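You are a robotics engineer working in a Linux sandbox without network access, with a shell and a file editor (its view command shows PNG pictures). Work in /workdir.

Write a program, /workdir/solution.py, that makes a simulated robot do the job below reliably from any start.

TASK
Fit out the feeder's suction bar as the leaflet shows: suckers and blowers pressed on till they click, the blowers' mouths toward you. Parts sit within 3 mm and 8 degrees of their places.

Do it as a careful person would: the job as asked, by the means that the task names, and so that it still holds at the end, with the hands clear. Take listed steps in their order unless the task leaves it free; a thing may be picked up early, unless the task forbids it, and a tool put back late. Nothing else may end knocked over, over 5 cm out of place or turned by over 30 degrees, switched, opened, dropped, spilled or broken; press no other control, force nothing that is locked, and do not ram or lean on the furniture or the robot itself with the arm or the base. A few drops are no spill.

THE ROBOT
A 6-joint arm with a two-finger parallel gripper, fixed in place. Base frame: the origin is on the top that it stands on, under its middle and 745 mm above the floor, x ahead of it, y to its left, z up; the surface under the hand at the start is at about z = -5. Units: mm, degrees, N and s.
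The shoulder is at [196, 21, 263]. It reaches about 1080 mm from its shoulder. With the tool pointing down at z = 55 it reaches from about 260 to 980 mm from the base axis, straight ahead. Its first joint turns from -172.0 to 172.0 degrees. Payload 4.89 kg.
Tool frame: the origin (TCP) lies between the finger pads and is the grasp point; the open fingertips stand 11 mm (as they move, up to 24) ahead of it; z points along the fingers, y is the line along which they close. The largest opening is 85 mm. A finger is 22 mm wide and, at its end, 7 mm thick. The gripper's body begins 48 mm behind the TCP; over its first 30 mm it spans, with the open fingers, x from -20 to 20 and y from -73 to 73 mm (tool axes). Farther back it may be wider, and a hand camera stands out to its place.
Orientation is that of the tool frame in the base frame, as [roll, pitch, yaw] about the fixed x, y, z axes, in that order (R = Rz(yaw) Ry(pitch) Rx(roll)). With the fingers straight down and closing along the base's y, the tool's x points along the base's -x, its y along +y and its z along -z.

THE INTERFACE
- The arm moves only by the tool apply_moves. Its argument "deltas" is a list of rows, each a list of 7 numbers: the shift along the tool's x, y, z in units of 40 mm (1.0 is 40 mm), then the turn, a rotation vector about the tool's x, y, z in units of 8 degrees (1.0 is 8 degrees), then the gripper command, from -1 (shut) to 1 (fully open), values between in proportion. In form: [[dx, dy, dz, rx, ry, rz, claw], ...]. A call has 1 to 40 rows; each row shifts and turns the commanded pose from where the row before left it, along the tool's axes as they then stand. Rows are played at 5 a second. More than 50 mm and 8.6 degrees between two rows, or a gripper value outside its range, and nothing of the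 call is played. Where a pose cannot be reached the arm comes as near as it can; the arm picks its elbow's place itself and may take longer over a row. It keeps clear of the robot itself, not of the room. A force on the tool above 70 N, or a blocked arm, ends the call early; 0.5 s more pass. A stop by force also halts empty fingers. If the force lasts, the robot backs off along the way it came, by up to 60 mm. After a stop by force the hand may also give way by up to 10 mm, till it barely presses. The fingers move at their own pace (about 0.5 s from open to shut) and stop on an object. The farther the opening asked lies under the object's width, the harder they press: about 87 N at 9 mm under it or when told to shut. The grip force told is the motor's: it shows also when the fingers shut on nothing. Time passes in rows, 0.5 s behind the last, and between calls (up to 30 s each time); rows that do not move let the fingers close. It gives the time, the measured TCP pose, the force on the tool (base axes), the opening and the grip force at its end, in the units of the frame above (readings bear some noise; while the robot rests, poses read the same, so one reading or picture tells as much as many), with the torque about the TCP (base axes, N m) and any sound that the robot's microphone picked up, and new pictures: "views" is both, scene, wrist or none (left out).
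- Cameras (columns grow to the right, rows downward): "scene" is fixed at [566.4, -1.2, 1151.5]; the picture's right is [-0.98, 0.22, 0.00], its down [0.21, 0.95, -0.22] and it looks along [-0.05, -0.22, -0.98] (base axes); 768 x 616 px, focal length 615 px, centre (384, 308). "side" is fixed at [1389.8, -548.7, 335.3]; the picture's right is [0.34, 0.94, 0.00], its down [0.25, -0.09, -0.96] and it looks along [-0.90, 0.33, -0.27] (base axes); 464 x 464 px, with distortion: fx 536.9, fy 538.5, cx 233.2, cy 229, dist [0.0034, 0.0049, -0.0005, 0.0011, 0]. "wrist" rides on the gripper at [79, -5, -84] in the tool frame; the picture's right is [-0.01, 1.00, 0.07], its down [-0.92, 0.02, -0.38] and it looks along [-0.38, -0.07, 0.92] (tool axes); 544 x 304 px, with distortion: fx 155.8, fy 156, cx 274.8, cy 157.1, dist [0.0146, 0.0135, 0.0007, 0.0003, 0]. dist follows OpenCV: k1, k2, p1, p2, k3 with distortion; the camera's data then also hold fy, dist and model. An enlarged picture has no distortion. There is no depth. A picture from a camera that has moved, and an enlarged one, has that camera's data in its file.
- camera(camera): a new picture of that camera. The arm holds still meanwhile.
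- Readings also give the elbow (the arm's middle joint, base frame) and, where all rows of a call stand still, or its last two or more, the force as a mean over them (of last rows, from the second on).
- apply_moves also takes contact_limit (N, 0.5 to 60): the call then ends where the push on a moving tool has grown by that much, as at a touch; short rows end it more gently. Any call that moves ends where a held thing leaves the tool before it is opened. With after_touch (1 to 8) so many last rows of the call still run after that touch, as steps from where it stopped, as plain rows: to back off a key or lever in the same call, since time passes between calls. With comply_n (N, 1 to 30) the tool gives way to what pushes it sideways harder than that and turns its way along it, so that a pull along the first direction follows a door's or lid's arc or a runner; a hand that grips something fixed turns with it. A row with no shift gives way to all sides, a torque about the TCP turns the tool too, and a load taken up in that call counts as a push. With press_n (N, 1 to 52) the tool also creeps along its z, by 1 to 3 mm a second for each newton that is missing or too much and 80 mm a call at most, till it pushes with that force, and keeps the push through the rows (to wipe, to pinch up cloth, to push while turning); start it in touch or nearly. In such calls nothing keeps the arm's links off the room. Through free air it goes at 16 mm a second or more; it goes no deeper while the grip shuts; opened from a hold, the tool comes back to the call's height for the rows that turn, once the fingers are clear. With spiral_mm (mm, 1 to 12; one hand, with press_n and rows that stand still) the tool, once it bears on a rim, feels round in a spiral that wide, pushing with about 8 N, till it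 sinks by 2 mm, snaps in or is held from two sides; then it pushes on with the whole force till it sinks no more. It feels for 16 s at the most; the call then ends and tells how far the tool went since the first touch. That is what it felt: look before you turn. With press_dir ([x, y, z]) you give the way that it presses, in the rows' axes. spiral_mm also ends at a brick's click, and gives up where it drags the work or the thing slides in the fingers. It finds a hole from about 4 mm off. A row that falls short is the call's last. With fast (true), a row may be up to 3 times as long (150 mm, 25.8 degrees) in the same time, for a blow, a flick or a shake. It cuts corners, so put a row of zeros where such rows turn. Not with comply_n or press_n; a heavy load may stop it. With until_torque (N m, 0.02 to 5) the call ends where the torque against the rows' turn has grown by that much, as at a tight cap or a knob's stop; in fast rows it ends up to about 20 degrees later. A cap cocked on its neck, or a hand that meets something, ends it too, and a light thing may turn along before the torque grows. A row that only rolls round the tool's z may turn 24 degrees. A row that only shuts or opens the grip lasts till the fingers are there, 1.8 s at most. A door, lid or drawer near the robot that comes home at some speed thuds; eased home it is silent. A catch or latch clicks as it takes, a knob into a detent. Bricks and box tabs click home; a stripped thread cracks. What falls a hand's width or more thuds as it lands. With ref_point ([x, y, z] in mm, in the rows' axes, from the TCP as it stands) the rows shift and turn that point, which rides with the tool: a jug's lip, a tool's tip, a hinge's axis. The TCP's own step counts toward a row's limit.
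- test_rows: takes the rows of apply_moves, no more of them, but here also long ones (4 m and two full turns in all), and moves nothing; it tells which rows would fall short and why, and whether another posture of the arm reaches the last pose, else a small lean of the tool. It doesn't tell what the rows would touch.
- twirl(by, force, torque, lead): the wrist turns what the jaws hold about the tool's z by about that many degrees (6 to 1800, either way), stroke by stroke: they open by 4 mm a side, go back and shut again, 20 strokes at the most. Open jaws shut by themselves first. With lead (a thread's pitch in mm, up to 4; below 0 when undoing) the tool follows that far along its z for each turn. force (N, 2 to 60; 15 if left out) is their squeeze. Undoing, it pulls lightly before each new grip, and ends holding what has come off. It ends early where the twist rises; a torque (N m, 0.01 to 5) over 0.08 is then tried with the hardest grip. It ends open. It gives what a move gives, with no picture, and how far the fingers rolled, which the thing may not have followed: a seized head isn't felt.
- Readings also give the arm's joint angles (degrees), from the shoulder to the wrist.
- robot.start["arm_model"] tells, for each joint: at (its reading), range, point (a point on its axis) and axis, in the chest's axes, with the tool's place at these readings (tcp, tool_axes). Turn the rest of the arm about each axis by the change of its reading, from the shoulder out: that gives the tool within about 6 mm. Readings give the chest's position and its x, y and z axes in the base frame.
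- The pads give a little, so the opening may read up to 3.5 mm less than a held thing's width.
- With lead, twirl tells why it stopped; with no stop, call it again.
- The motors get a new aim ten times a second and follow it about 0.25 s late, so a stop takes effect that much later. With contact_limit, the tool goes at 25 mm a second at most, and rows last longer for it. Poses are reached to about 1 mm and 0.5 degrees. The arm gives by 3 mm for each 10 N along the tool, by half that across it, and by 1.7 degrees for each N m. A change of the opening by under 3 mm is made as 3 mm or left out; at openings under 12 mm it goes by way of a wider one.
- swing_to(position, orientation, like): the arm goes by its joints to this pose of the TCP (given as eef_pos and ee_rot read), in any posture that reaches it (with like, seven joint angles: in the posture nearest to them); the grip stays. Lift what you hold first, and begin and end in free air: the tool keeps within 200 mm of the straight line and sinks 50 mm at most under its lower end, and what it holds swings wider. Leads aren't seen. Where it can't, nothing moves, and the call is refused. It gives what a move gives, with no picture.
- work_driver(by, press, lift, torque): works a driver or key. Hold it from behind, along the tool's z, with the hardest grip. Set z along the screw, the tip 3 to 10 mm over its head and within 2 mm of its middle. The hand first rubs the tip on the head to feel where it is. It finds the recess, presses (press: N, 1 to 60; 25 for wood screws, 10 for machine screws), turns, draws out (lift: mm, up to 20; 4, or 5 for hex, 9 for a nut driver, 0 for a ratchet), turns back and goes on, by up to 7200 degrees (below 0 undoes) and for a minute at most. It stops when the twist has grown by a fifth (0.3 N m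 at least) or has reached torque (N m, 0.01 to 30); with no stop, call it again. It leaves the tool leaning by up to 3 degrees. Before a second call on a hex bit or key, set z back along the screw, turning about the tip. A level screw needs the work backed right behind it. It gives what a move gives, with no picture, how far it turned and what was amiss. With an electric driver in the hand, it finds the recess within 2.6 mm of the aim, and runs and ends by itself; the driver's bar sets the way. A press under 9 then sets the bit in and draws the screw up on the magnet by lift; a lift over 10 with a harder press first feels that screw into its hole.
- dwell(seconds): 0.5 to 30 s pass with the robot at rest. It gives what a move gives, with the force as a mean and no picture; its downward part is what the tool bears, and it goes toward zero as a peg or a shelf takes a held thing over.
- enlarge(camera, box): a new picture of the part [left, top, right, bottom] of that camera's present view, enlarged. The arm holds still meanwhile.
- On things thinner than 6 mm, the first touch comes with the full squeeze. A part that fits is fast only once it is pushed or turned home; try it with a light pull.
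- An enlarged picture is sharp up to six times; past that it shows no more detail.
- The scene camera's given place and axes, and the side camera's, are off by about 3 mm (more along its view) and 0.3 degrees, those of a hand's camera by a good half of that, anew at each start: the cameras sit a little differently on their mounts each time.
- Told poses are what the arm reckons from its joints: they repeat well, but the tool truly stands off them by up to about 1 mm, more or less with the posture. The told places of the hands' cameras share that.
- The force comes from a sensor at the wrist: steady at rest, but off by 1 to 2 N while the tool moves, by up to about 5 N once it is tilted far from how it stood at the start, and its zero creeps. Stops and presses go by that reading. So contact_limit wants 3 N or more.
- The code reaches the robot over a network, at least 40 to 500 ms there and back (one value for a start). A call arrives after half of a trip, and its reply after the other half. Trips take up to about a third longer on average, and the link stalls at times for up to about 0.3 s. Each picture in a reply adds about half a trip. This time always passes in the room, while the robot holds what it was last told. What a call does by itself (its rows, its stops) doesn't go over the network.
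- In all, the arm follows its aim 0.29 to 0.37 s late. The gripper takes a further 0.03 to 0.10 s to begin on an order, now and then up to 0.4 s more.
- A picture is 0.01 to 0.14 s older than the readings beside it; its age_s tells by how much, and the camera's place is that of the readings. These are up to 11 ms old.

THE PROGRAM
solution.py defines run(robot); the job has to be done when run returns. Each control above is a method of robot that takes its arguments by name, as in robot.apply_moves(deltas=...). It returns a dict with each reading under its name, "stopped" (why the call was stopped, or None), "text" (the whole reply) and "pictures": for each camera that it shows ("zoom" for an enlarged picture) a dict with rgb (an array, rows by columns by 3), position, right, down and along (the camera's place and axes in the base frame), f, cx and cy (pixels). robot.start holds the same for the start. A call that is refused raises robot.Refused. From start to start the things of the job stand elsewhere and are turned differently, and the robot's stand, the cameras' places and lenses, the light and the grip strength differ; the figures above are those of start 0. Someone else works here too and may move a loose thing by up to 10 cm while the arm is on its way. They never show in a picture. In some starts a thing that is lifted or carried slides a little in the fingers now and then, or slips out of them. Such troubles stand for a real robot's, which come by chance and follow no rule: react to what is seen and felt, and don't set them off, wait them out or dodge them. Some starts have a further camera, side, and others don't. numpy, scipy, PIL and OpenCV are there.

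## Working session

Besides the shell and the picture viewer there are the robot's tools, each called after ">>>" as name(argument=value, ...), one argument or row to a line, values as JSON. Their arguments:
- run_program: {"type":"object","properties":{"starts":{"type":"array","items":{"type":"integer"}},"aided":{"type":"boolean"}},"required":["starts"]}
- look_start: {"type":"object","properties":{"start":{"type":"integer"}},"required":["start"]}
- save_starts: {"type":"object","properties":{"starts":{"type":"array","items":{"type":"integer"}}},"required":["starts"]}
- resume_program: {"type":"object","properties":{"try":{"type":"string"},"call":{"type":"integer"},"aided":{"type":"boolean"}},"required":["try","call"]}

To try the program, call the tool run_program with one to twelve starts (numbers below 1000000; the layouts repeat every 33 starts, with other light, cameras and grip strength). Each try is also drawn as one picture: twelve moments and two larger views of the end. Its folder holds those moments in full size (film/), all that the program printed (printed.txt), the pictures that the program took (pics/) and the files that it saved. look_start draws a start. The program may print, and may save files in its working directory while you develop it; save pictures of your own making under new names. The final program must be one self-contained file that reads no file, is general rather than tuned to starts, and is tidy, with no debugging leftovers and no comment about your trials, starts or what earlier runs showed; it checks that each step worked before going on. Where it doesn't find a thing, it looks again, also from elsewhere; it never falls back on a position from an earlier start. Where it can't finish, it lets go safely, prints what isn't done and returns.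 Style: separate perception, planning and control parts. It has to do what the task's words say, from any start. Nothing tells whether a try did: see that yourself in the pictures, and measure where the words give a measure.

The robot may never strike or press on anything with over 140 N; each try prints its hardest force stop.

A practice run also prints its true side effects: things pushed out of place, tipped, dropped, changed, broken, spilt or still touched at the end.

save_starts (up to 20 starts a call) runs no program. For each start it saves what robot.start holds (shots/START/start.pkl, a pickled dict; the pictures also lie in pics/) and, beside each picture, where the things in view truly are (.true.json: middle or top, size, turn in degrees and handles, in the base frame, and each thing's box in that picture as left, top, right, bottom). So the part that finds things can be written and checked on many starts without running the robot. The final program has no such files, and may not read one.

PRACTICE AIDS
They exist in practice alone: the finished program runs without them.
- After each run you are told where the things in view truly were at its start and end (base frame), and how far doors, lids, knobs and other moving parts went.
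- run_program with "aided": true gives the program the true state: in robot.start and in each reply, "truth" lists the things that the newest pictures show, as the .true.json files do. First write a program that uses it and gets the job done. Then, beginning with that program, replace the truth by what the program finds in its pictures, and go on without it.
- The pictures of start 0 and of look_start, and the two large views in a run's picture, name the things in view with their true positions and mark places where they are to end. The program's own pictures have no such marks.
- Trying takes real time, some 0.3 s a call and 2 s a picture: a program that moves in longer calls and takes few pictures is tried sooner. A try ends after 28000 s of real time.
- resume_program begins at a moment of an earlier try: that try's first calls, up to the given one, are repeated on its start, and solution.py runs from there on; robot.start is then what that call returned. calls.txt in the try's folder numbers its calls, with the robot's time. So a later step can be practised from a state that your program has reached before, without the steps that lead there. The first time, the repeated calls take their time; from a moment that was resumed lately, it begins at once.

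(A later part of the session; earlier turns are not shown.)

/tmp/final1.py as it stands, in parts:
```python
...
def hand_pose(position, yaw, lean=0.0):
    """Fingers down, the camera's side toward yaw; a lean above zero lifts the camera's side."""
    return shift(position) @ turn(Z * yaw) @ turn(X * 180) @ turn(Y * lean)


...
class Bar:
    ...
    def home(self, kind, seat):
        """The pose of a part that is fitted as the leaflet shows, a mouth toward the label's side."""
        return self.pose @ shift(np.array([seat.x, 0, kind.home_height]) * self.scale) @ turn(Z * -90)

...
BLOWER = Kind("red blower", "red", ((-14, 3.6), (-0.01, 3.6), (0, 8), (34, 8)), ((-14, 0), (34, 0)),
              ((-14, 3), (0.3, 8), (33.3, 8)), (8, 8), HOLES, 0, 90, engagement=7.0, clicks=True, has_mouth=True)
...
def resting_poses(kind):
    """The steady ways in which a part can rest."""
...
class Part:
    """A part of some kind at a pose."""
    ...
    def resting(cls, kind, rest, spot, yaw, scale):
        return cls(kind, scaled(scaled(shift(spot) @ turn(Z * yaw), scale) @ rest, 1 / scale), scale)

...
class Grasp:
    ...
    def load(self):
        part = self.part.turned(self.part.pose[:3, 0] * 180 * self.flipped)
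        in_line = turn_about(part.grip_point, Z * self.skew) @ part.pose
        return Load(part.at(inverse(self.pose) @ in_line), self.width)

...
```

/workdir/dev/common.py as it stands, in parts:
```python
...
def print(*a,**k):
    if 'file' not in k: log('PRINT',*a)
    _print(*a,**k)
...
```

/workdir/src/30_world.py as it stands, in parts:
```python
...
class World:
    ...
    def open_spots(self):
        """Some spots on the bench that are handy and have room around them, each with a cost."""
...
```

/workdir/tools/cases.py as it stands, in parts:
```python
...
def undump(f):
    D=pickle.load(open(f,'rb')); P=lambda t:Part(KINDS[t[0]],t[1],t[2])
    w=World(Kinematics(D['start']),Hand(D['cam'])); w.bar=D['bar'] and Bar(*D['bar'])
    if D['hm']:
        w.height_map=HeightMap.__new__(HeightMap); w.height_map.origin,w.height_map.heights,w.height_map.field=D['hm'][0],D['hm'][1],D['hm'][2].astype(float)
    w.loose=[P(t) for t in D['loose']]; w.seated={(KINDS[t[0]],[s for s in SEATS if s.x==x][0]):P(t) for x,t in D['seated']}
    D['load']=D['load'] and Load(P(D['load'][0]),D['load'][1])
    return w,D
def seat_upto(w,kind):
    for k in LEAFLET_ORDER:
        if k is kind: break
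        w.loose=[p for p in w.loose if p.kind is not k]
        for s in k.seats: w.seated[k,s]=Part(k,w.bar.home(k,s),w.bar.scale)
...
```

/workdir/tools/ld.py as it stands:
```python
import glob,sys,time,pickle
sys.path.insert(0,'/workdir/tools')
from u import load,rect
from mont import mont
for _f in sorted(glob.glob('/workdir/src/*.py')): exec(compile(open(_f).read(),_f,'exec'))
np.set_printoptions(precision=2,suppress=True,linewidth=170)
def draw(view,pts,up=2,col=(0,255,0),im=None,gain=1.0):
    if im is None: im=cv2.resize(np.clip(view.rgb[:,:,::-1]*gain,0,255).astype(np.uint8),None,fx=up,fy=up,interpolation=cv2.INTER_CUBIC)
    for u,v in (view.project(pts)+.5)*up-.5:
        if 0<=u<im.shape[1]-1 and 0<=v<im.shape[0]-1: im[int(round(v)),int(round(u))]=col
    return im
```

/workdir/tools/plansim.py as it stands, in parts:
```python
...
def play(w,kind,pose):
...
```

>>> run_program(
  starts=[26],
)

```text
start 26: the program ran to its end; ended at 767 s after 496 calls; force stops 0; side effects: none; picture: runs/061_start26/film.png
truly, at the start (base frame, mm): long brass sleeve middle [393.0, 282.0, 11.0], turned -26.0 degrees; short steel sleeve middle [584.0, 265.0, 6.0], turned 73.0 degrees; long brass sleeve middle [636.0, 329.0, 11.0], turned 23.0 degrees; short steel sleeve middle [798.0, -7.0, 6.0], turned 105.0 degrees; big black sucker middle [326.0, 267.0, 9.0], turned -36.0 degrees; small blue sucker middle [735.0, 215.0, 9.0], turned -1.0 degrees; red blower middle [252.0, 207.0, 7.0], turned 116.0 degrees; big black sucker middle [588.0, 223.0, 9.0], turned 177.0 degrees; small blue sucker middle [858.0, -41.0, 9.0], turned 13.0 degrees; red blower middle [526.0, 5.0, 7.0], turned 47.0 degrees; tall can with yellow ink middle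 [365.0, -22.0, 74.0], turned 60.0 degrees
truly, at the end (base frame, mm): long brass sleeve middle [431.0, 195.0, 57.0], turned 5.0 degrees; short steel sleeve middle [578.0, 169.0, 52.0], turned 58.0 degrees; long brass sleeve middle [676.0, 152.0, 57.0], turned 8.0 degrees; short steel sleeve middle [529.0, 177.0, 52.0], turned 121.0 degrees; big black sucker middle [430.0, 195.0, 81.0], turned -50.0 degrees; small blue sucker middle [578.0, 169.0, 71.0], turned 0.0 degrees; red blower middle [478.0, 178.0, 54.0], turned -9.0 degrees; big black sucker middle [676.0, 151.0, 81.0], turned 178.0 degrees; small blue sucker middle [528.0, 178.0, 71.0], turned -33.0 degrees; red blower middle [625.0, 152.0, 55.0], turned -10.0 degrees; drilled block middle [857.0, 252.0, 7.0], turned 16.0 degrees; tall can with yellow ink middle [365.0, -22.0, 74.0], turned 60.0 degrees; leaflet middle [622.0, 509.0, 140.0], turned -6.0 degrees
long brass sleeve: it is not where it was seen
the suction bar is fitted out
```

```bash
cd /workdir && ls runs/059_start26 runs/059_start26/pics | head -40; wc -l runs/059_start26/calls.txt; sed -n '1,5p' runs/059_start26/calls.txt | cut -c1-300; grep -n "" runs/059_start26/calls.txt | sed -n '440,560p' | cut -c1-200; ls runs/059_start26/pics | wc -l
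```

```text
runs/059_start26:
calls.txt
film
film.png
pics
printed.txt
solution.py

runs/059_start26/pics:
000_scene.json
000_scene.png
000_side.json
000_side.png
000_wrist.json
000_wrist.png
002_scene.json
002_scene.png
003_scene.json
003_scene.png
004_wrist.json
004_wrist.png
005_zoom.json
005_zoom.png
006_scene.json
006_scene.png
007_wrist.json
007_wrist.png
009_scene.json
009_scene.png
010_wrist.json
010_wrist.png
012_scene.json
012_scene.png
013_wrist.json
013_wrist.png
016_scene.json
016_scene.png
017_wrist.json
017_wrist.png
019_scene.json
792 runs/059_start26/calls.txt
1 0.9 s apply_moves
2 1.0 s camera
3 1.2 s camera
4 1.3 s camera
5 1.9 s enlarge
440:440 696.8 s apply_moves
441:441 698.3 s apply_moves
442:442 700.0 s apply_moves
443:443 700.0 s enlarge
444:444 724.0 s apply_moves
445:445 724.0 s enlarge
446:446 725.9 s apply_moves
447:447 728.6 s apply_moves
448:448 729.5 s apply_moves
449:449 730.4 s apply_moves
450:450 731.2 s apply_moves
451:451 732.1 s apply_moves
452:452 733.0 s apply_moves
453:453 733.9 s apply_moves
454:454 735.4 s apply_moves
455:455 736.7 s apply_moves
456:456 738.2 s apply_moves
457:457 741.3 s apply_moves
458:458 742.8 s apply_moves
459:459 744.5 s apply_moves
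460:460 744.6 s enlarge
461:461 768.8 s apply_moves
462:462 768.8 s enlarge
463:463 770.7 s apply_moves
464:464 773.6 s apply_moves
465:465 774.5 s apply_moves
466:466 775.4 s apply_moves
467:467 776.3 s apply_moves
468:468 777.1 s apply_moves
469:469 778.0 s apply_moves
470:470 778.9 s apply_moves
471:471 780.4 s apply_moves
472:472 781.7 s apply_moves
473:473 783.2 s apply_moves
474:474 786.3 s apply_moves
475:475 787.8 s apply_moves
476:476 789.5 s apply_moves
477:477 789.6 s enlarge
478:478 812.7 s apply_moves
479:479 812.8 s enlarge
480:480 814.6 s apply_moves
481:481 817.3 s apply_moves
482:482 818.2 s apply_moves
483:483 819.0 s apply_moves
484:484 820.0 s apply_moves
485:485 820.8 s apply_moves
486:486 821.7 s apply_moves
487:487 822.6 s apply_moves
488:488 824.1 s apply_moves
489:489 825.4 s apply_moves
490:490 827.0 s apply_moves
491:491 830.0 s apply_moves
492:492 831.9 s apply_moves
493:493 833.6 s apply_moves
494:494 833.7 s enlarge
495:495 857.5 s apply_moves
496:496 857.5 s enlarge
497:497 859.3 s apply_moves
498:498 862.0 s apply_moves
499:499 862.9 s apply_moves
500:500 863.8 s apply_moves
501:501 864.6 s apply_moves
502:502 865.5 s apply_moves
503:503 866.4 s apply_moves
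504:504 867.3 s apply_moves
505:505 868.8 s apply_moves
506:506 870.1 s apply_moves
507:507 871.6 s apply_moves
508:508 874.7 s apply_moves
509:509 876.2 s apply_moves
510:510 877.9 s apply_moves
511:511 878.0 s enlarge
512:512 900.7 s apply_moves
513:513 900.8 s enlarge
514:514 902.6 s apply_moves
515:515 905.3 s apply_moves
516:516 906.2 s apply_moves
517:517 907.1 s apply_moves
518:518 908.0 s apply_moves
519:519 908.9 s apply_moves
520:520 909.8 s apply_moves
521:521 910.6 s apply_moves
522:522 912.1 s apply_moves
523:523 913.4 s apply_moves
524:524 915.0 s apply_moves
525:525 918.1 s apply_moves
526:526 919.6 s apply_moves
527:527 921.2 s apply_moves
528:528 921.3 s enlarge
529:529 943.6 s apply_moves
530:530 943.7 s enlarge
531:531 945.5 s apply_moves
532:532 948.4 s apply_moves
533:533 949.3 s apply_moves
534:534 950.1 s apply_moves
535:535 951.0 s apply_moves
536:536 951.9 s apply_moves
537:537 953.4 s apply_moves
538:538 954.7 s apply_moves
539:539 956.3 s apply_moves
540:540 959.7 s apply_moves
541:541 961.1 s apply_moves
542:542 962.9 s apply_moves
543:543 963.0 s enlarge
544:544 986.4 s apply_moves
545:545 986.5 s enlarge
546:546 988.3 s apply_moves
547:547 991.0 s apply_moves
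548:548 991.8 s apply_moves
549:549 992.7 s apply_moves
550:550 993.6 s apply_moves
551:551 994.5 s apply_moves
552:552 995.4 s apply_moves
553:553 996.3 s apply_moves
554:554 997.8 s apply_moves
555:555 999.1 s apply_moves
556:556 1000.7 s apply_moves
557:557 1003.8 s apply_moves
558:558 1005.2 s apply_moves
559:559 1006.9 s apply_moves
560:560 1007.0 s enlarge
258
```

```bash
cd /workdir && grep -n "red\|BENCH\|END" runs/061_start26/log.txt | cut -c1-220 | tail -30; cat src/42_scout.py
```

```text
28:   48    lead scene red [522.  14.] merit 0.67 
207:  494 fetch red [524.5  15.2   6.5] tilt 90 yaw 56 lean -30 w 48
208:  509       fit067 red sup 0.72 (True, 90)
211:  517 deliver BENCH yaw -140 lean 58 descent 45.0
212:  530       fit068 red sup 0.53 (True, 62)
214:  530 fetch red [656.1 -48.6  16.2] tilt 62 yaw 115 lean -20 w 16
215:  553       fit069 red sup 0.55 (True, 62)
218:  566 deliver BENCH yaw 160 lean -20 descent 45.0
219:  577       fit070 red sup 0.58 (True, 62)
221:  577 fetch red [611.1 305.5  16.2] tilt 62 yaw 160 lean 58 w 16
222:  597       fit071 red sup 0.59 (True, 62)
228:  615       fit072 red sup 0.37 (True, 0)
235:  626       fit073 red sup 0.28 (True, 0)
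238:  630       fit074 red sup 0.80 (True, 0)
244:  648       fit075 red sup 0.74 (True, 0)
246:  648 fetch red [241.1 213.4   6.5] tilt 90 yaw -145 lean 10 w 16
247:  667       fit076 red sup 0.54 (True, 90)
250:  675 deliver BENCH yaw -20 lean 10 descent 45.0
251:  687       fit077 red sup 0.64 (True, 90)
253:  687 fetch red [610.1 305.7   6.5] tilt 90 yaw 161 lean 58 w 33
254:  698       fit078 red sup 0.73 (True, 90)
260:  719       fit079 red sup 0.62 (True, 0)
267:  730       fit080 red sup 0.40 (False, 0)
270:  734       fit081 red sup 0.82 (True, 0)
276:  754       fit082 red sup 0.84 (True, 0)
286:  763       fit087 red sup 0.79 (True, 1)
287:  763 review red height 0.6 angle -1.9 
288:  765       fit088 red sup 0.77 (True, 0)
289:  765 review red height 1.3 angle -1.6 
290:  766 END clicks 6 rss (240, (-1, -1), (-1, -1))
class Scout:
    """Takes the cameras to where they see, and enters what they find in the world."""
    SURE_FROM_AFAR, SURE_FROM_NEAR, SURE_IN_HAND = 0.36, 0.23, 0.2     # the least merits of fits
    MOST_OVERVIEWS = 12

    def __init__(self, arm, cameras):
        self.arm, self.cameras, self.world = arm, cameras, arm.world
        self.false_leads = []    # parts that a closer look did not bear out
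        self.overviews = {"scene": [], "wrist": []}

    def survey(self):
        """Find the bar, the parts and whatever else stands on the bench."""
        arm, world = self.arm, self.world
        arm.asked_opening = TRAVEL_OPENING
        arm.nudge(Z * max(LOOKOUT_LEVEL - arm.position[2], 0), 30)
        world.bar = self._find_bar()
        self._look_round([None] + lookouts(world, world.bar.pose, TRAVEL_OPENING))
        world.bar = face_leaflet(self.overviews["scene"] + self.overviews["wrist"], world.bar)
        self.cameras.bench_tints = {camera: bench_tint(views, world.bar) for camera, views in self.overviews.items()}
        self._draw_map()
        self._measure_bar()
        self._align_scene_camera()
        self.take_stock(LEAFLET_ORDER)
        self._draw_map()
        dump(arm, views=[encv(v) for v in self.overviews['scene'] + self.overviews['wrist']])  #DEV

    def refine_map(self):
        """Look over the bench from further places, so that the map blocks less room that is really free."""
        taken = len(self.overviews["wrist"])
        if taken < self.MOST_OVERVIEWS:
            self._look_round(lookouts(self.world, self.world.bar.pose @ turn(Z * 12 * taken), TRAVEL_OPENING))
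            self._draw_map()

    def _tour(self, poses):
        """Go to each of some poses that can be reached; None stands for the present one."""
        for pose in poses:
            try:
                if pose is not None:
                    self.arm.travel(pose, TRAVEL_OPENING)
            except Setback:
                log('   tour: skipped a pose', pose[:3, 3], self.arm.position)  #DEV
                continue
            yield pose

    def _look_round(self, poses):
        for _ in self._tour(poses):
            for camera, views in self.overviews.items():
                views.append(self.cameras.look(camera))

    def _draw_map(self):
        world, views = self.world, self.overviews["scene"] + self.overviews["wrist"]
        world.height_map = HeightMap(views, world.bar, world.parts(), world.kinematics.root)

    def _find_bar(self):
        scene = self.cameras.look("scene")
        middle = scene.on_level(scene.centre, ROUGH_BENCH_LEVEL)
        for _ in self._tour([None] + lookouts(self.world, shift(middle) @ turn(Z * azimuth(middle)), TRAVEL_OPENING)):
            views = {camera: self.cameras.look(camera) for camera in ("scene", "wrist")}
            for camera, view in views.items():
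                rough = spot_bar(view, middle)
                bar, support = outline_bar(self.cameras.zoom(camera, rough.centre, 200), rough)
                log('bar', camera, bar.centre, 'scale %.3f support %.2f' % (bar.scale, support))  #DEV
                if support > 0.5:
                    return face_leaflet(views.values(), bar)
        raise Setback("the suction bar was not found")

    def _measure_bar(self):
        """Look at the bar from both sides and feel its height. That also calibrates the wrist camera."""
        world, bar = self.world, self.world.bar
        poses = [viewpoint(world, apply(bar.pose, (x, 0, 115)), azimuth(bar.pose[:3, 0]) + yaw, TRAVEL_OPENING)
                 for x, yaw in ((-80, 90), (80, 90), (80, -90), (-80, -90))]
        views = [self.cameras.zoom("wrist", bar.centre, 105) for _ in self._tour(p for p in poses if p is not None)]
        if len(views) < 2:
            raise Setback("the wrist camera cannot get near the bar")
        centre = np.median([outline_bar(view, bar)[0].centre for view in views], 0)
        world.bar, _, support = measure_bar(views, bar.moved(centre - bar.centre), level_is_known=False)
        log('bar seen', len(views), world.bar.centre, 'scale %.3f support %.2f' % (world.bar.scale, support))  #DEV
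        if support < 0.4:
            raise Setback("the suction bar does not look as expected")
        bar = world.bar.moved(Z * (self._feel_bar_level() - world.bar.centre[2]))
        world.bar, offset, _ = measure_bar(views, bar, level_is_known=True)
        self.cameras.offsets["wrist"] += offset
        log('bar felt', world.bar.centre, 'yaw %.1f scale %.3f support %.2f' % (azimuth(world.bar.pose[:3, 0]), world.bar.scale, _), offset)  #DEV

    def _feel_bar_level(self):
        arm = self.arm
        stroke = plan_press(self.world, self.world.bar.centre + Z * 12, 0, arm.pose)
        if stroke is None:
            raise Setback("the bar is out of reach")
        arm.travel(shift(Z * 35) @ stroke.poses[0], 0)
        touched = (arm.line(stroke.poses[0], 5, contact_limit=LIGHT_TOUCH)
                   and not arm.nudge(Z * -25, 1.5, contact_limit=LIGHT_TOUCH))
        level = fingertip_edge(arm.pose)[2]
        arm.nudge(Z * 60)
        if not touched:
            raise Setback("the bar was not felt where it was seen")
        return level

    def _align_scene_camera(self):
        """Shift the scene camera so that it sees the bar where the wrist camera does."""
        bar, views = self.world.bar, self.overviews["scene"]
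        seen, support = max((outline_bar(copy(view), bar) for view in views), key=lambda fit: fit[1])
        log('scene offset', bar.centre - seen.centre, 'support %.2f' % support)  #DEV
        if support > 0.4:
            self.cameras.offsets["scene"] += (bar.centre - seen.centre) @ views[0].axes
            for view in views:
                view.eye += bar.centre - seen.centre

    def take_stock(self, kinds):
        """Look for the missing parts of some kinds: from here, from several places high up, then from close by."""
        world, leads = self.world, []
        kinds = sorted(kinds, key=lambda kind: kind.colour == "steel")     # the least telling colour last
        for _ in self._tour([None] + lookouts(world, world.bar.pose, TRAVEL_OPENING)):
            for camera in ("scene", "wrist"):
                leads += self._scan(camera, kinds)
                if not any(map(world.missing, kinds)):
                    return
        for kind in kinds:
            for spot in likeliest_spots([(merit, spot) for merit, other, spot in leads if other is kind]):
                poses = close_viewpoints(world, spot, TRAVEL_OPENING, self.arm.pose) if world.is_vacant(spot) else ()
                for _ in self._tour(pose for pose in poses if world.missing(kind)):
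                    self._follow_lead("wrist", kind, spot, self.SURE_FROM_NEAR)

    def search_bar(self, kind):
        """Look along the bar's top for a part that has fallen on it."""
        world, bar = self.world, self.world.bar
        for middle in apply(bar.frame, lattice((X, 100, 100)) + Z * 10):
            poses = close_viewpoints(world, middle, TRAVEL_OPENING, self.arm.pose)
            for _ in self._tour(pose for pose in poses if world.missing(kind)):
                for spot in middle + lattice((bar.frame[:3, 0], 40, 20)):
                    if world.missing(kind):
                        self._follow_lead("wrist", kind, spot, self.SURE_FROM_AFAR)

    def _scan(self, camera, kinds):
        """Follow the leads in one whole picture. Returns rows of merit, kind and spot."""
        world = self.world
        overview = Overview(self.cameras.look(camera), world.bar)
        return [(self._follow_lead(camera, kind, spot, self.SURE_FROM_AFAR), kind, spot)
                for kind in filter(world.missing, kinds)
                for spot in overview.sightings(kind, world.parts()) if world.missing(kind)]

    def _follow_lead(self, camera, kind, spot, least_merit):
        """Enter the part at a spot if it shows clearly enough. Returns how clearly it does."""
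        world = self.world
        refuted = sum(other.kind is kind and other.distance(spot) < 15 for other in self.false_leads)
        part, merit = find_resting(self.cameras.zoom(camera, spot, 48), kind, spot, world.bar, world.parts())
        log('   lead', camera, kind.colour, spot[:2].round(), 'merit %.2f' % merit, err(part))  #DEV
        if merit > least_merit + 0.08 * refuted and world.is_vacant(part.middle):
            world.loose.append(part)
        return merit

    def forget(self, part):
        self.world.loose.remove(part)
        self.false_leads.append(part)

    def _views_of(self, point, radius, from_here=True):
        """Close views of a point: first from where the hand is, then from two other sides."""
        others = close_viewpoints(self.world, point, TRAVEL_OPENING, self.arm.pose)
        for _ in self._tour(itertools.chain([None] * from_here, others)):
            yield self.cameras.zoom("wrist", point, radius)

    def look_again(self, part, from_here=True):
        """A loose part as the wrist camera shows it now. Its close neighbours are brought up to date too."""
        world = self.world
        for view in self._views_of(part.middle, 48, from_here):
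            neighbours = [other for other in world.loose if other is not part and other.distance(part.middle) < 45]
            for old in neighbours + [part]:
                new, merit = find_resting(view, old.kind, old.middle, world.bar, world.parts(old))
                if merit > self.SURE_FROM_NEAR:
                    world.loose[world.loose.index(old)] = new
            if merit > self.SURE_FROM_NEAR:
                log('   hover', new.middle, 'moved', new.middle - part.middle, 'merit %.2f' % merit, err(new))  #DEV
                return new
        self.forget(part)
        raise Setback("it is not where it was seen")

    def look_at_load(self, seat=None):
        """Measure how the load sits in the hand. Returns how far a seat appears from its known place."""
        arm, world = self.arm, self.world
        expected = arm.load.part.at(arm.pose @ arm.load.part.pose)
        view = self.cameras.zoom("wrist", expected.middle - Z * (20 if seat else 0), 55)
        part, merit = find_held(view, expected, arm.pose, arm.opening)
        log('   load', err(part))  #DEV
        if merit < self.SURE_IN_HAND:
            raise Setback("it does not show in the hand")
        arm.load = Load(part.at(inverse(arm.pose) @ part.pose), arm.load.width)
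        return bar_offset(view, world.bar, seat, world.parts() + [part]) if seat else np.zeros(3)

    def inspect(self, kind, seat, from_here=True):
        """The part of some kind on a seat, or None."""
        world = self.world
        supposed = world.seated.setdefault((kind, seat), Part(kind, world.bar.home(kind, seat), world.bar.scale))
        for view in self._views_of(supposed.middle, 40, from_here):
            part, merit = find_seated(view, kind, seat, world.bar, world.parts(supposed))
            if merit > self.SURE_FROM_NEAR:
                world.seated[kind, seat] = part
                return part
        del world.seated[kind, seat]
        return None
```

```bash
cd /workdir && ls runs/059_start26/pics/*zoom.json | tail -60 | while read f; do python3 -c "
import json,sys,numpy as np
d=json.load(open('$f')); print('$f'[-13:], np.round(d['position']), np.round(d['along'],2))"; done; cat tools/mont.py
```

```text
295_zoom.json [563.  92. 215.] [ 0.15  0.45 -0.88]
301_zoom.json [563.  92. 235.] [ 0.15  0.45 -0.88]
339_zoom.json [563.  93. 257.] [ 0.15  0.45 -0.88]
341_zoom.json [850. -57. 194.] [ 0.12  0.1  -0.99]
354_zoom.json [550. 148. 234.] [-0.03  0.15 -0.99]
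365_zoom.json [538. 162. 254.] [-0.02  0.16 -0.99]
384_zoom.json [555. 106. 256.] [-0.1   0.46 -0.88]
387_zoom.json [630. 116. 110.] [-0.64 -0.56 -0.53]
402_zoom.json [707.  37. 174.] [-0.4  -0.3  -0.87]
405_zoom.json [598. 101. 154.] [ 0.1  -0.62 -0.78]
407_zoom.json [628. 106. 154.] [-0.09 -0.61 -0.79]
423_zoom.json [480. 366. 155.] [ 0.5  -0.36 -0.79]
426_zoom.json [673. 272. 171.] [-0.48  0.14 -0.87]
439_zoom.json [640. 245. 208.] [-0.16 -0.51 -0.85]
449_zoom.json [643. 245. 174.] [-0.18 -0.51 -0.84]
453_zoom.json [644. 249. 229.] [-0.18 -0.51 -0.84]
470_zoom.json [640. 238. 254.] [-0.15 -0.45 -0.88]
473_zoom.json [245. 204. 187.] [ 0.   -0.08 -1.  ]
488_zoom.json [363. 305. 189.] [-0.03 -0.07 -1.  ]
491_zoom.json [304. 303. 180.] [ 0.31 -0.06 -0.95]
506_zoom.json [303. 305. 180.] [ 0.31 -0.07 -0.95]
509_zoom.json [304. 306. 180.] [ 0.31 -0.07 -0.95]
524_zoom.json [303. 304. 180.] [ 0.31 -0.07 -0.95]
527_zoom.json [304. 305. 179.] [ 0.31 -0.07 -0.95]
542_zoom.json [302. 306. 179.] [ 0.31 -0.07 -0.95]
545_zoom.json [302. 304. 179.] [ 0.31 -0.06 -0.95]
560_zoom.json [303. 305. 180.] [ 0.31 -0.07 -0.95]
562_zoom.json [302. 306. 179.] [ 0.31 -0.07 -0.95]
578_zoom.json [302. 306. 180.] [ 0.31 -0.07 -0.95]
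580_zoom.json [304. 304. 179.] [ 0.31 -0.07 -0.95]
594_zoom.json [302. 305. 180.] [ 0.31 -0.07 -0.95]
596_zoom.json [303. 306. 179.] [ 0.31 -0.07 -0.95]
612_zoom.json [302. 304. 179.] [ 0.3  -0.06 -0.95]
614_zoom.json [302. 304. 180.] [ 0.31 -0.06 -0.95]
629_zoom.json [302. 306. 179.] [ 0.31 -0.07 -0.95]
632_zoom.json [302. 306. 179.] [ 0.31 -0.07 -0.95]
647_zoom.json [303. 306. 179.] [ 0.31 -0.07 -0.95]
649_zoom.json [304. 303. 179.] [ 0.31 -0.06 -0.95]
665_zoom.json [302. 306. 179.] [ 0.31 -0.07 -0.95]
667_zoom.json [304. 306. 180.] [ 0.3  -0.06 -0.95]
682_zoom.json [303. 304. 180.] [ 0.31 -0.06 -0.95]
685_zoom.json [304. 305. 180.] [ 0.31 -0.07 -0.95]
700_zoom.json [302. 305. 180.] [ 0.31 -0.07 -0.95]
702_zoom.json [303. 305. 180.] [ 0.31 -0.06 -0.95]
711_zoom.json [302. 305. 178.] [ 0.31 -0.07 -0.95]
714_zoom.json [302. 305. 178.] [ 0.31 -0.07 -0.95]
729_zoom.json [302. 304. 180.] [ 0.31 -0.06 -0.95]
731_zoom.json [302. 305. 178.] [ 0.31 -0.07 -0.95]
746_zoom.json [303. 304. 179.] [ 0.32 -0.06 -0.95]
749_zoom.json [303. 305. 179.] [ 0.31 -0.07 -0.95]
764_zoom.json [302. 304. 180.] [ 0.31 -0.06 -0.95]
766_zoom.json [304. 305. 179.] [ 0.31 -0.07 -0.95]
781_zoom.json [302. 304. 179.] [ 0.31 -0.06 -0.95]
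784_zoom.json [302. 306. 179.] [ 0.31 -0.07 -0.95]
799_zoom.json [304. 304. 180.] [ 0.3  -0.06 -0.95]
801_zoom.json [303. 304. 179.] [ 0.31 -0.06 -0.95]
816_zoom.json [301. 305. 179.] [ 0.31 -0.07 -0.95]
819_zoom.json [303. 304. 179.] [ 0.31 -0.06 -0.95]
834_zoom.json [303. 304. 178.] [ 0.31 -0.06 -0.95]
836_zoom.json [303. 303. 180.] [ 0.31 -0.06 -0.95]
import sys, cv2, numpy as np
def mont(ims, cols, w=None, labels=None):
    if w: ims=[cv2.resize(i,(w,int(i.shape[0]*w/i.shape[1])),interpolation=cv2.INTER_AREA if w<i.shape[1] else cv2.INTER_CUBIC) for i in ims]
    H=max(i.shape[0] for i in ims); W=max(i.shape[1] for i in ims)
    rows=(len(ims)+cols-1)//cols
    out=np.zeros((rows*H,cols*W,3),np.uint8)
    for k,i in enumerate(ims):
        if i.ndim==2: i=cv2.cvtColor(i,cv2.COLOR_GRAY2BGR)
        out[k//cols*H:k//cols*H+i.shape[0],k%cols*W:k%cols*W+i.shape[1]]=i
        if labels: cv2.putText(out,str(labels[k]),(k%cols*W+3,k//cols*H+14),0,0.5,(0,255,255),1)
    return out
if __name__=='__main__':
    out,cols,w=sys.argv[1],int(sys.argv[2]),int(sys.argv[3])
    fs=sys.argv[4:]
    cv2.imwrite(out,mont([cv2.imread(f) for f in fs],cols,w or None,['/'.join(f.split('/')[-3::2])[-28:-4] for f in fs]))
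```

```bash
cd /workdir && python3 tools/mont.py /tmp/m.png 4 380 runs/059_start26/pics/{473,488,491,506,509,524,834,836}_zoom.png; cat > /tmp/r26.py <<'E'
import sys; sys.argv=['x','0','0','red']
exec(open('tools/plansim.py').read().split("if __name__")[0])
for d in ('060','061'):
  for ri in (1,):
    for yaw in range(0,360,30):
        w,D=undump('runs/%s_start26/dump1.pkl'%d)
        kind=BLOWER; seat_upto(w,kind); w.loose=[]
        s=min(kind.seats,key=lambda s:np.linalg.norm(w.bar.home(kind,s)[:2,3]-(625,152))); w.seated[kind,s]=Part(kind,w.bar.home(kind,s),w.bar.scale)
        R=resting_poses(kind)
        p=Part.resting(kind,R[ri],np.r_[360,293,w.bar.bench_level],yaw,w.bar.scale); w.loose.append(p)
        t=time.time(); r=play(w,kind,hand_pose(np.r_[360,293,100],0)); print(d,ri,'tilt %.0f'%p.tilt,yaw,r,'%.0f s'%(time.time()-t),flush=True)
  print([(round(c),s[:2].round().tolist()) for c,s in w.open_spots()])
E
export OMP_NUM_THREADS=1; timeout 550 python3 /tmp/r26.py
```

```text
060 1 tilt 90 0 ['tw', 'ok'] 3 s
060 1 tilt 90 30 ['red90', 'tw', 'ok'] 18 s
060 1 tilt 90 60 ['red90', 'tw', 'ok'] 18 s
060 1 tilt 90 90 ['red90', 'tw', 'ok'] 21 s
060 1 tilt 90 120 ['red90', 'tw', 'ok'] 22 s
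060 1 tilt 90 150 ['red90', 'tw', 'ok'] 22 s
060 1 tilt 90 180 ['red90', 'tw', 'ok'] 21 s
060 1 tilt 90 210 ['red90', 'tw', 'ok'] 20 s
060 1 tilt 90 240 ['red90', 'tw', 'ok'] 20 s
060 1 tilt 90 270 ['red90', 'tw', 'ok'] 19 s
060 1 tilt 90 300 ['red90', 'tw', 'ok'] 19 s
060 1 tilt 90 330 ['red90', 'tw', 'ok'] 20 s
[(4, [527.0, 36.0]), (6, [590.0, -11.0]), (7, [700.0, 5.0]), (7, [363.0, 314.0]), (8, [544.0, -74.0]), (8, [653.0, -58.0]), (8, [775.0, 28.0]), (10, [756.0, -76.0]), (11, [611.0, 305.0]), (14, [262.0, 545.0]), (16, [317.0, 251.0]), (16, [187.0, 522.0])]
061 1 tilt 90 0 ['tw', 'ok'] 3 s
061 1 tilt 90 30 ['red90', 'tw', 'ok'] 19 s
061 1 tilt 90 60 ['red90', 'tw', 'ok'] 20 s
061 1 tilt 90 90 ['red90', 'tw', 'ok'] 22 s
061 1 tilt 90 120 ['red90', 'tw', 'ok'] 21 s
061 1 tilt 90 150 ['red90', 'tw', 'ok'] 22 s
061 1 tilt 90 180 ['red90', 'tw', 'ok'] 22 s
061 1 tilt 90 210 ['red90', 'tw', 'ok'] 19 s
061 1 tilt 90 240 ['red90', 'tw', 'ok'] 20 s
061 1 tilt 90 270 ['red90', 'tw', 'ok'] 19 s
061 1 tilt 90 300 ['red90', 'tw', 'ok'] 20 s
061 1 tilt 90 330 ['red90', 'tw', 'ok'] 20 s
[(4, [528.0, 36.0]), (6, [590.0, -11.0]), (7, [700.0, 5.0]), (7, [363.0, 313.0]), (8, [544.0, -74.0]), (8, [653.0, -58.0]), (8, [775.0, 28.0]), (10, [757.0, -76.0]), (11, [611.0, 305.0]), (15, [268.0, 579.0]), (16, [317.0, 251.0]), (16, [193.0, 557.0])]
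```

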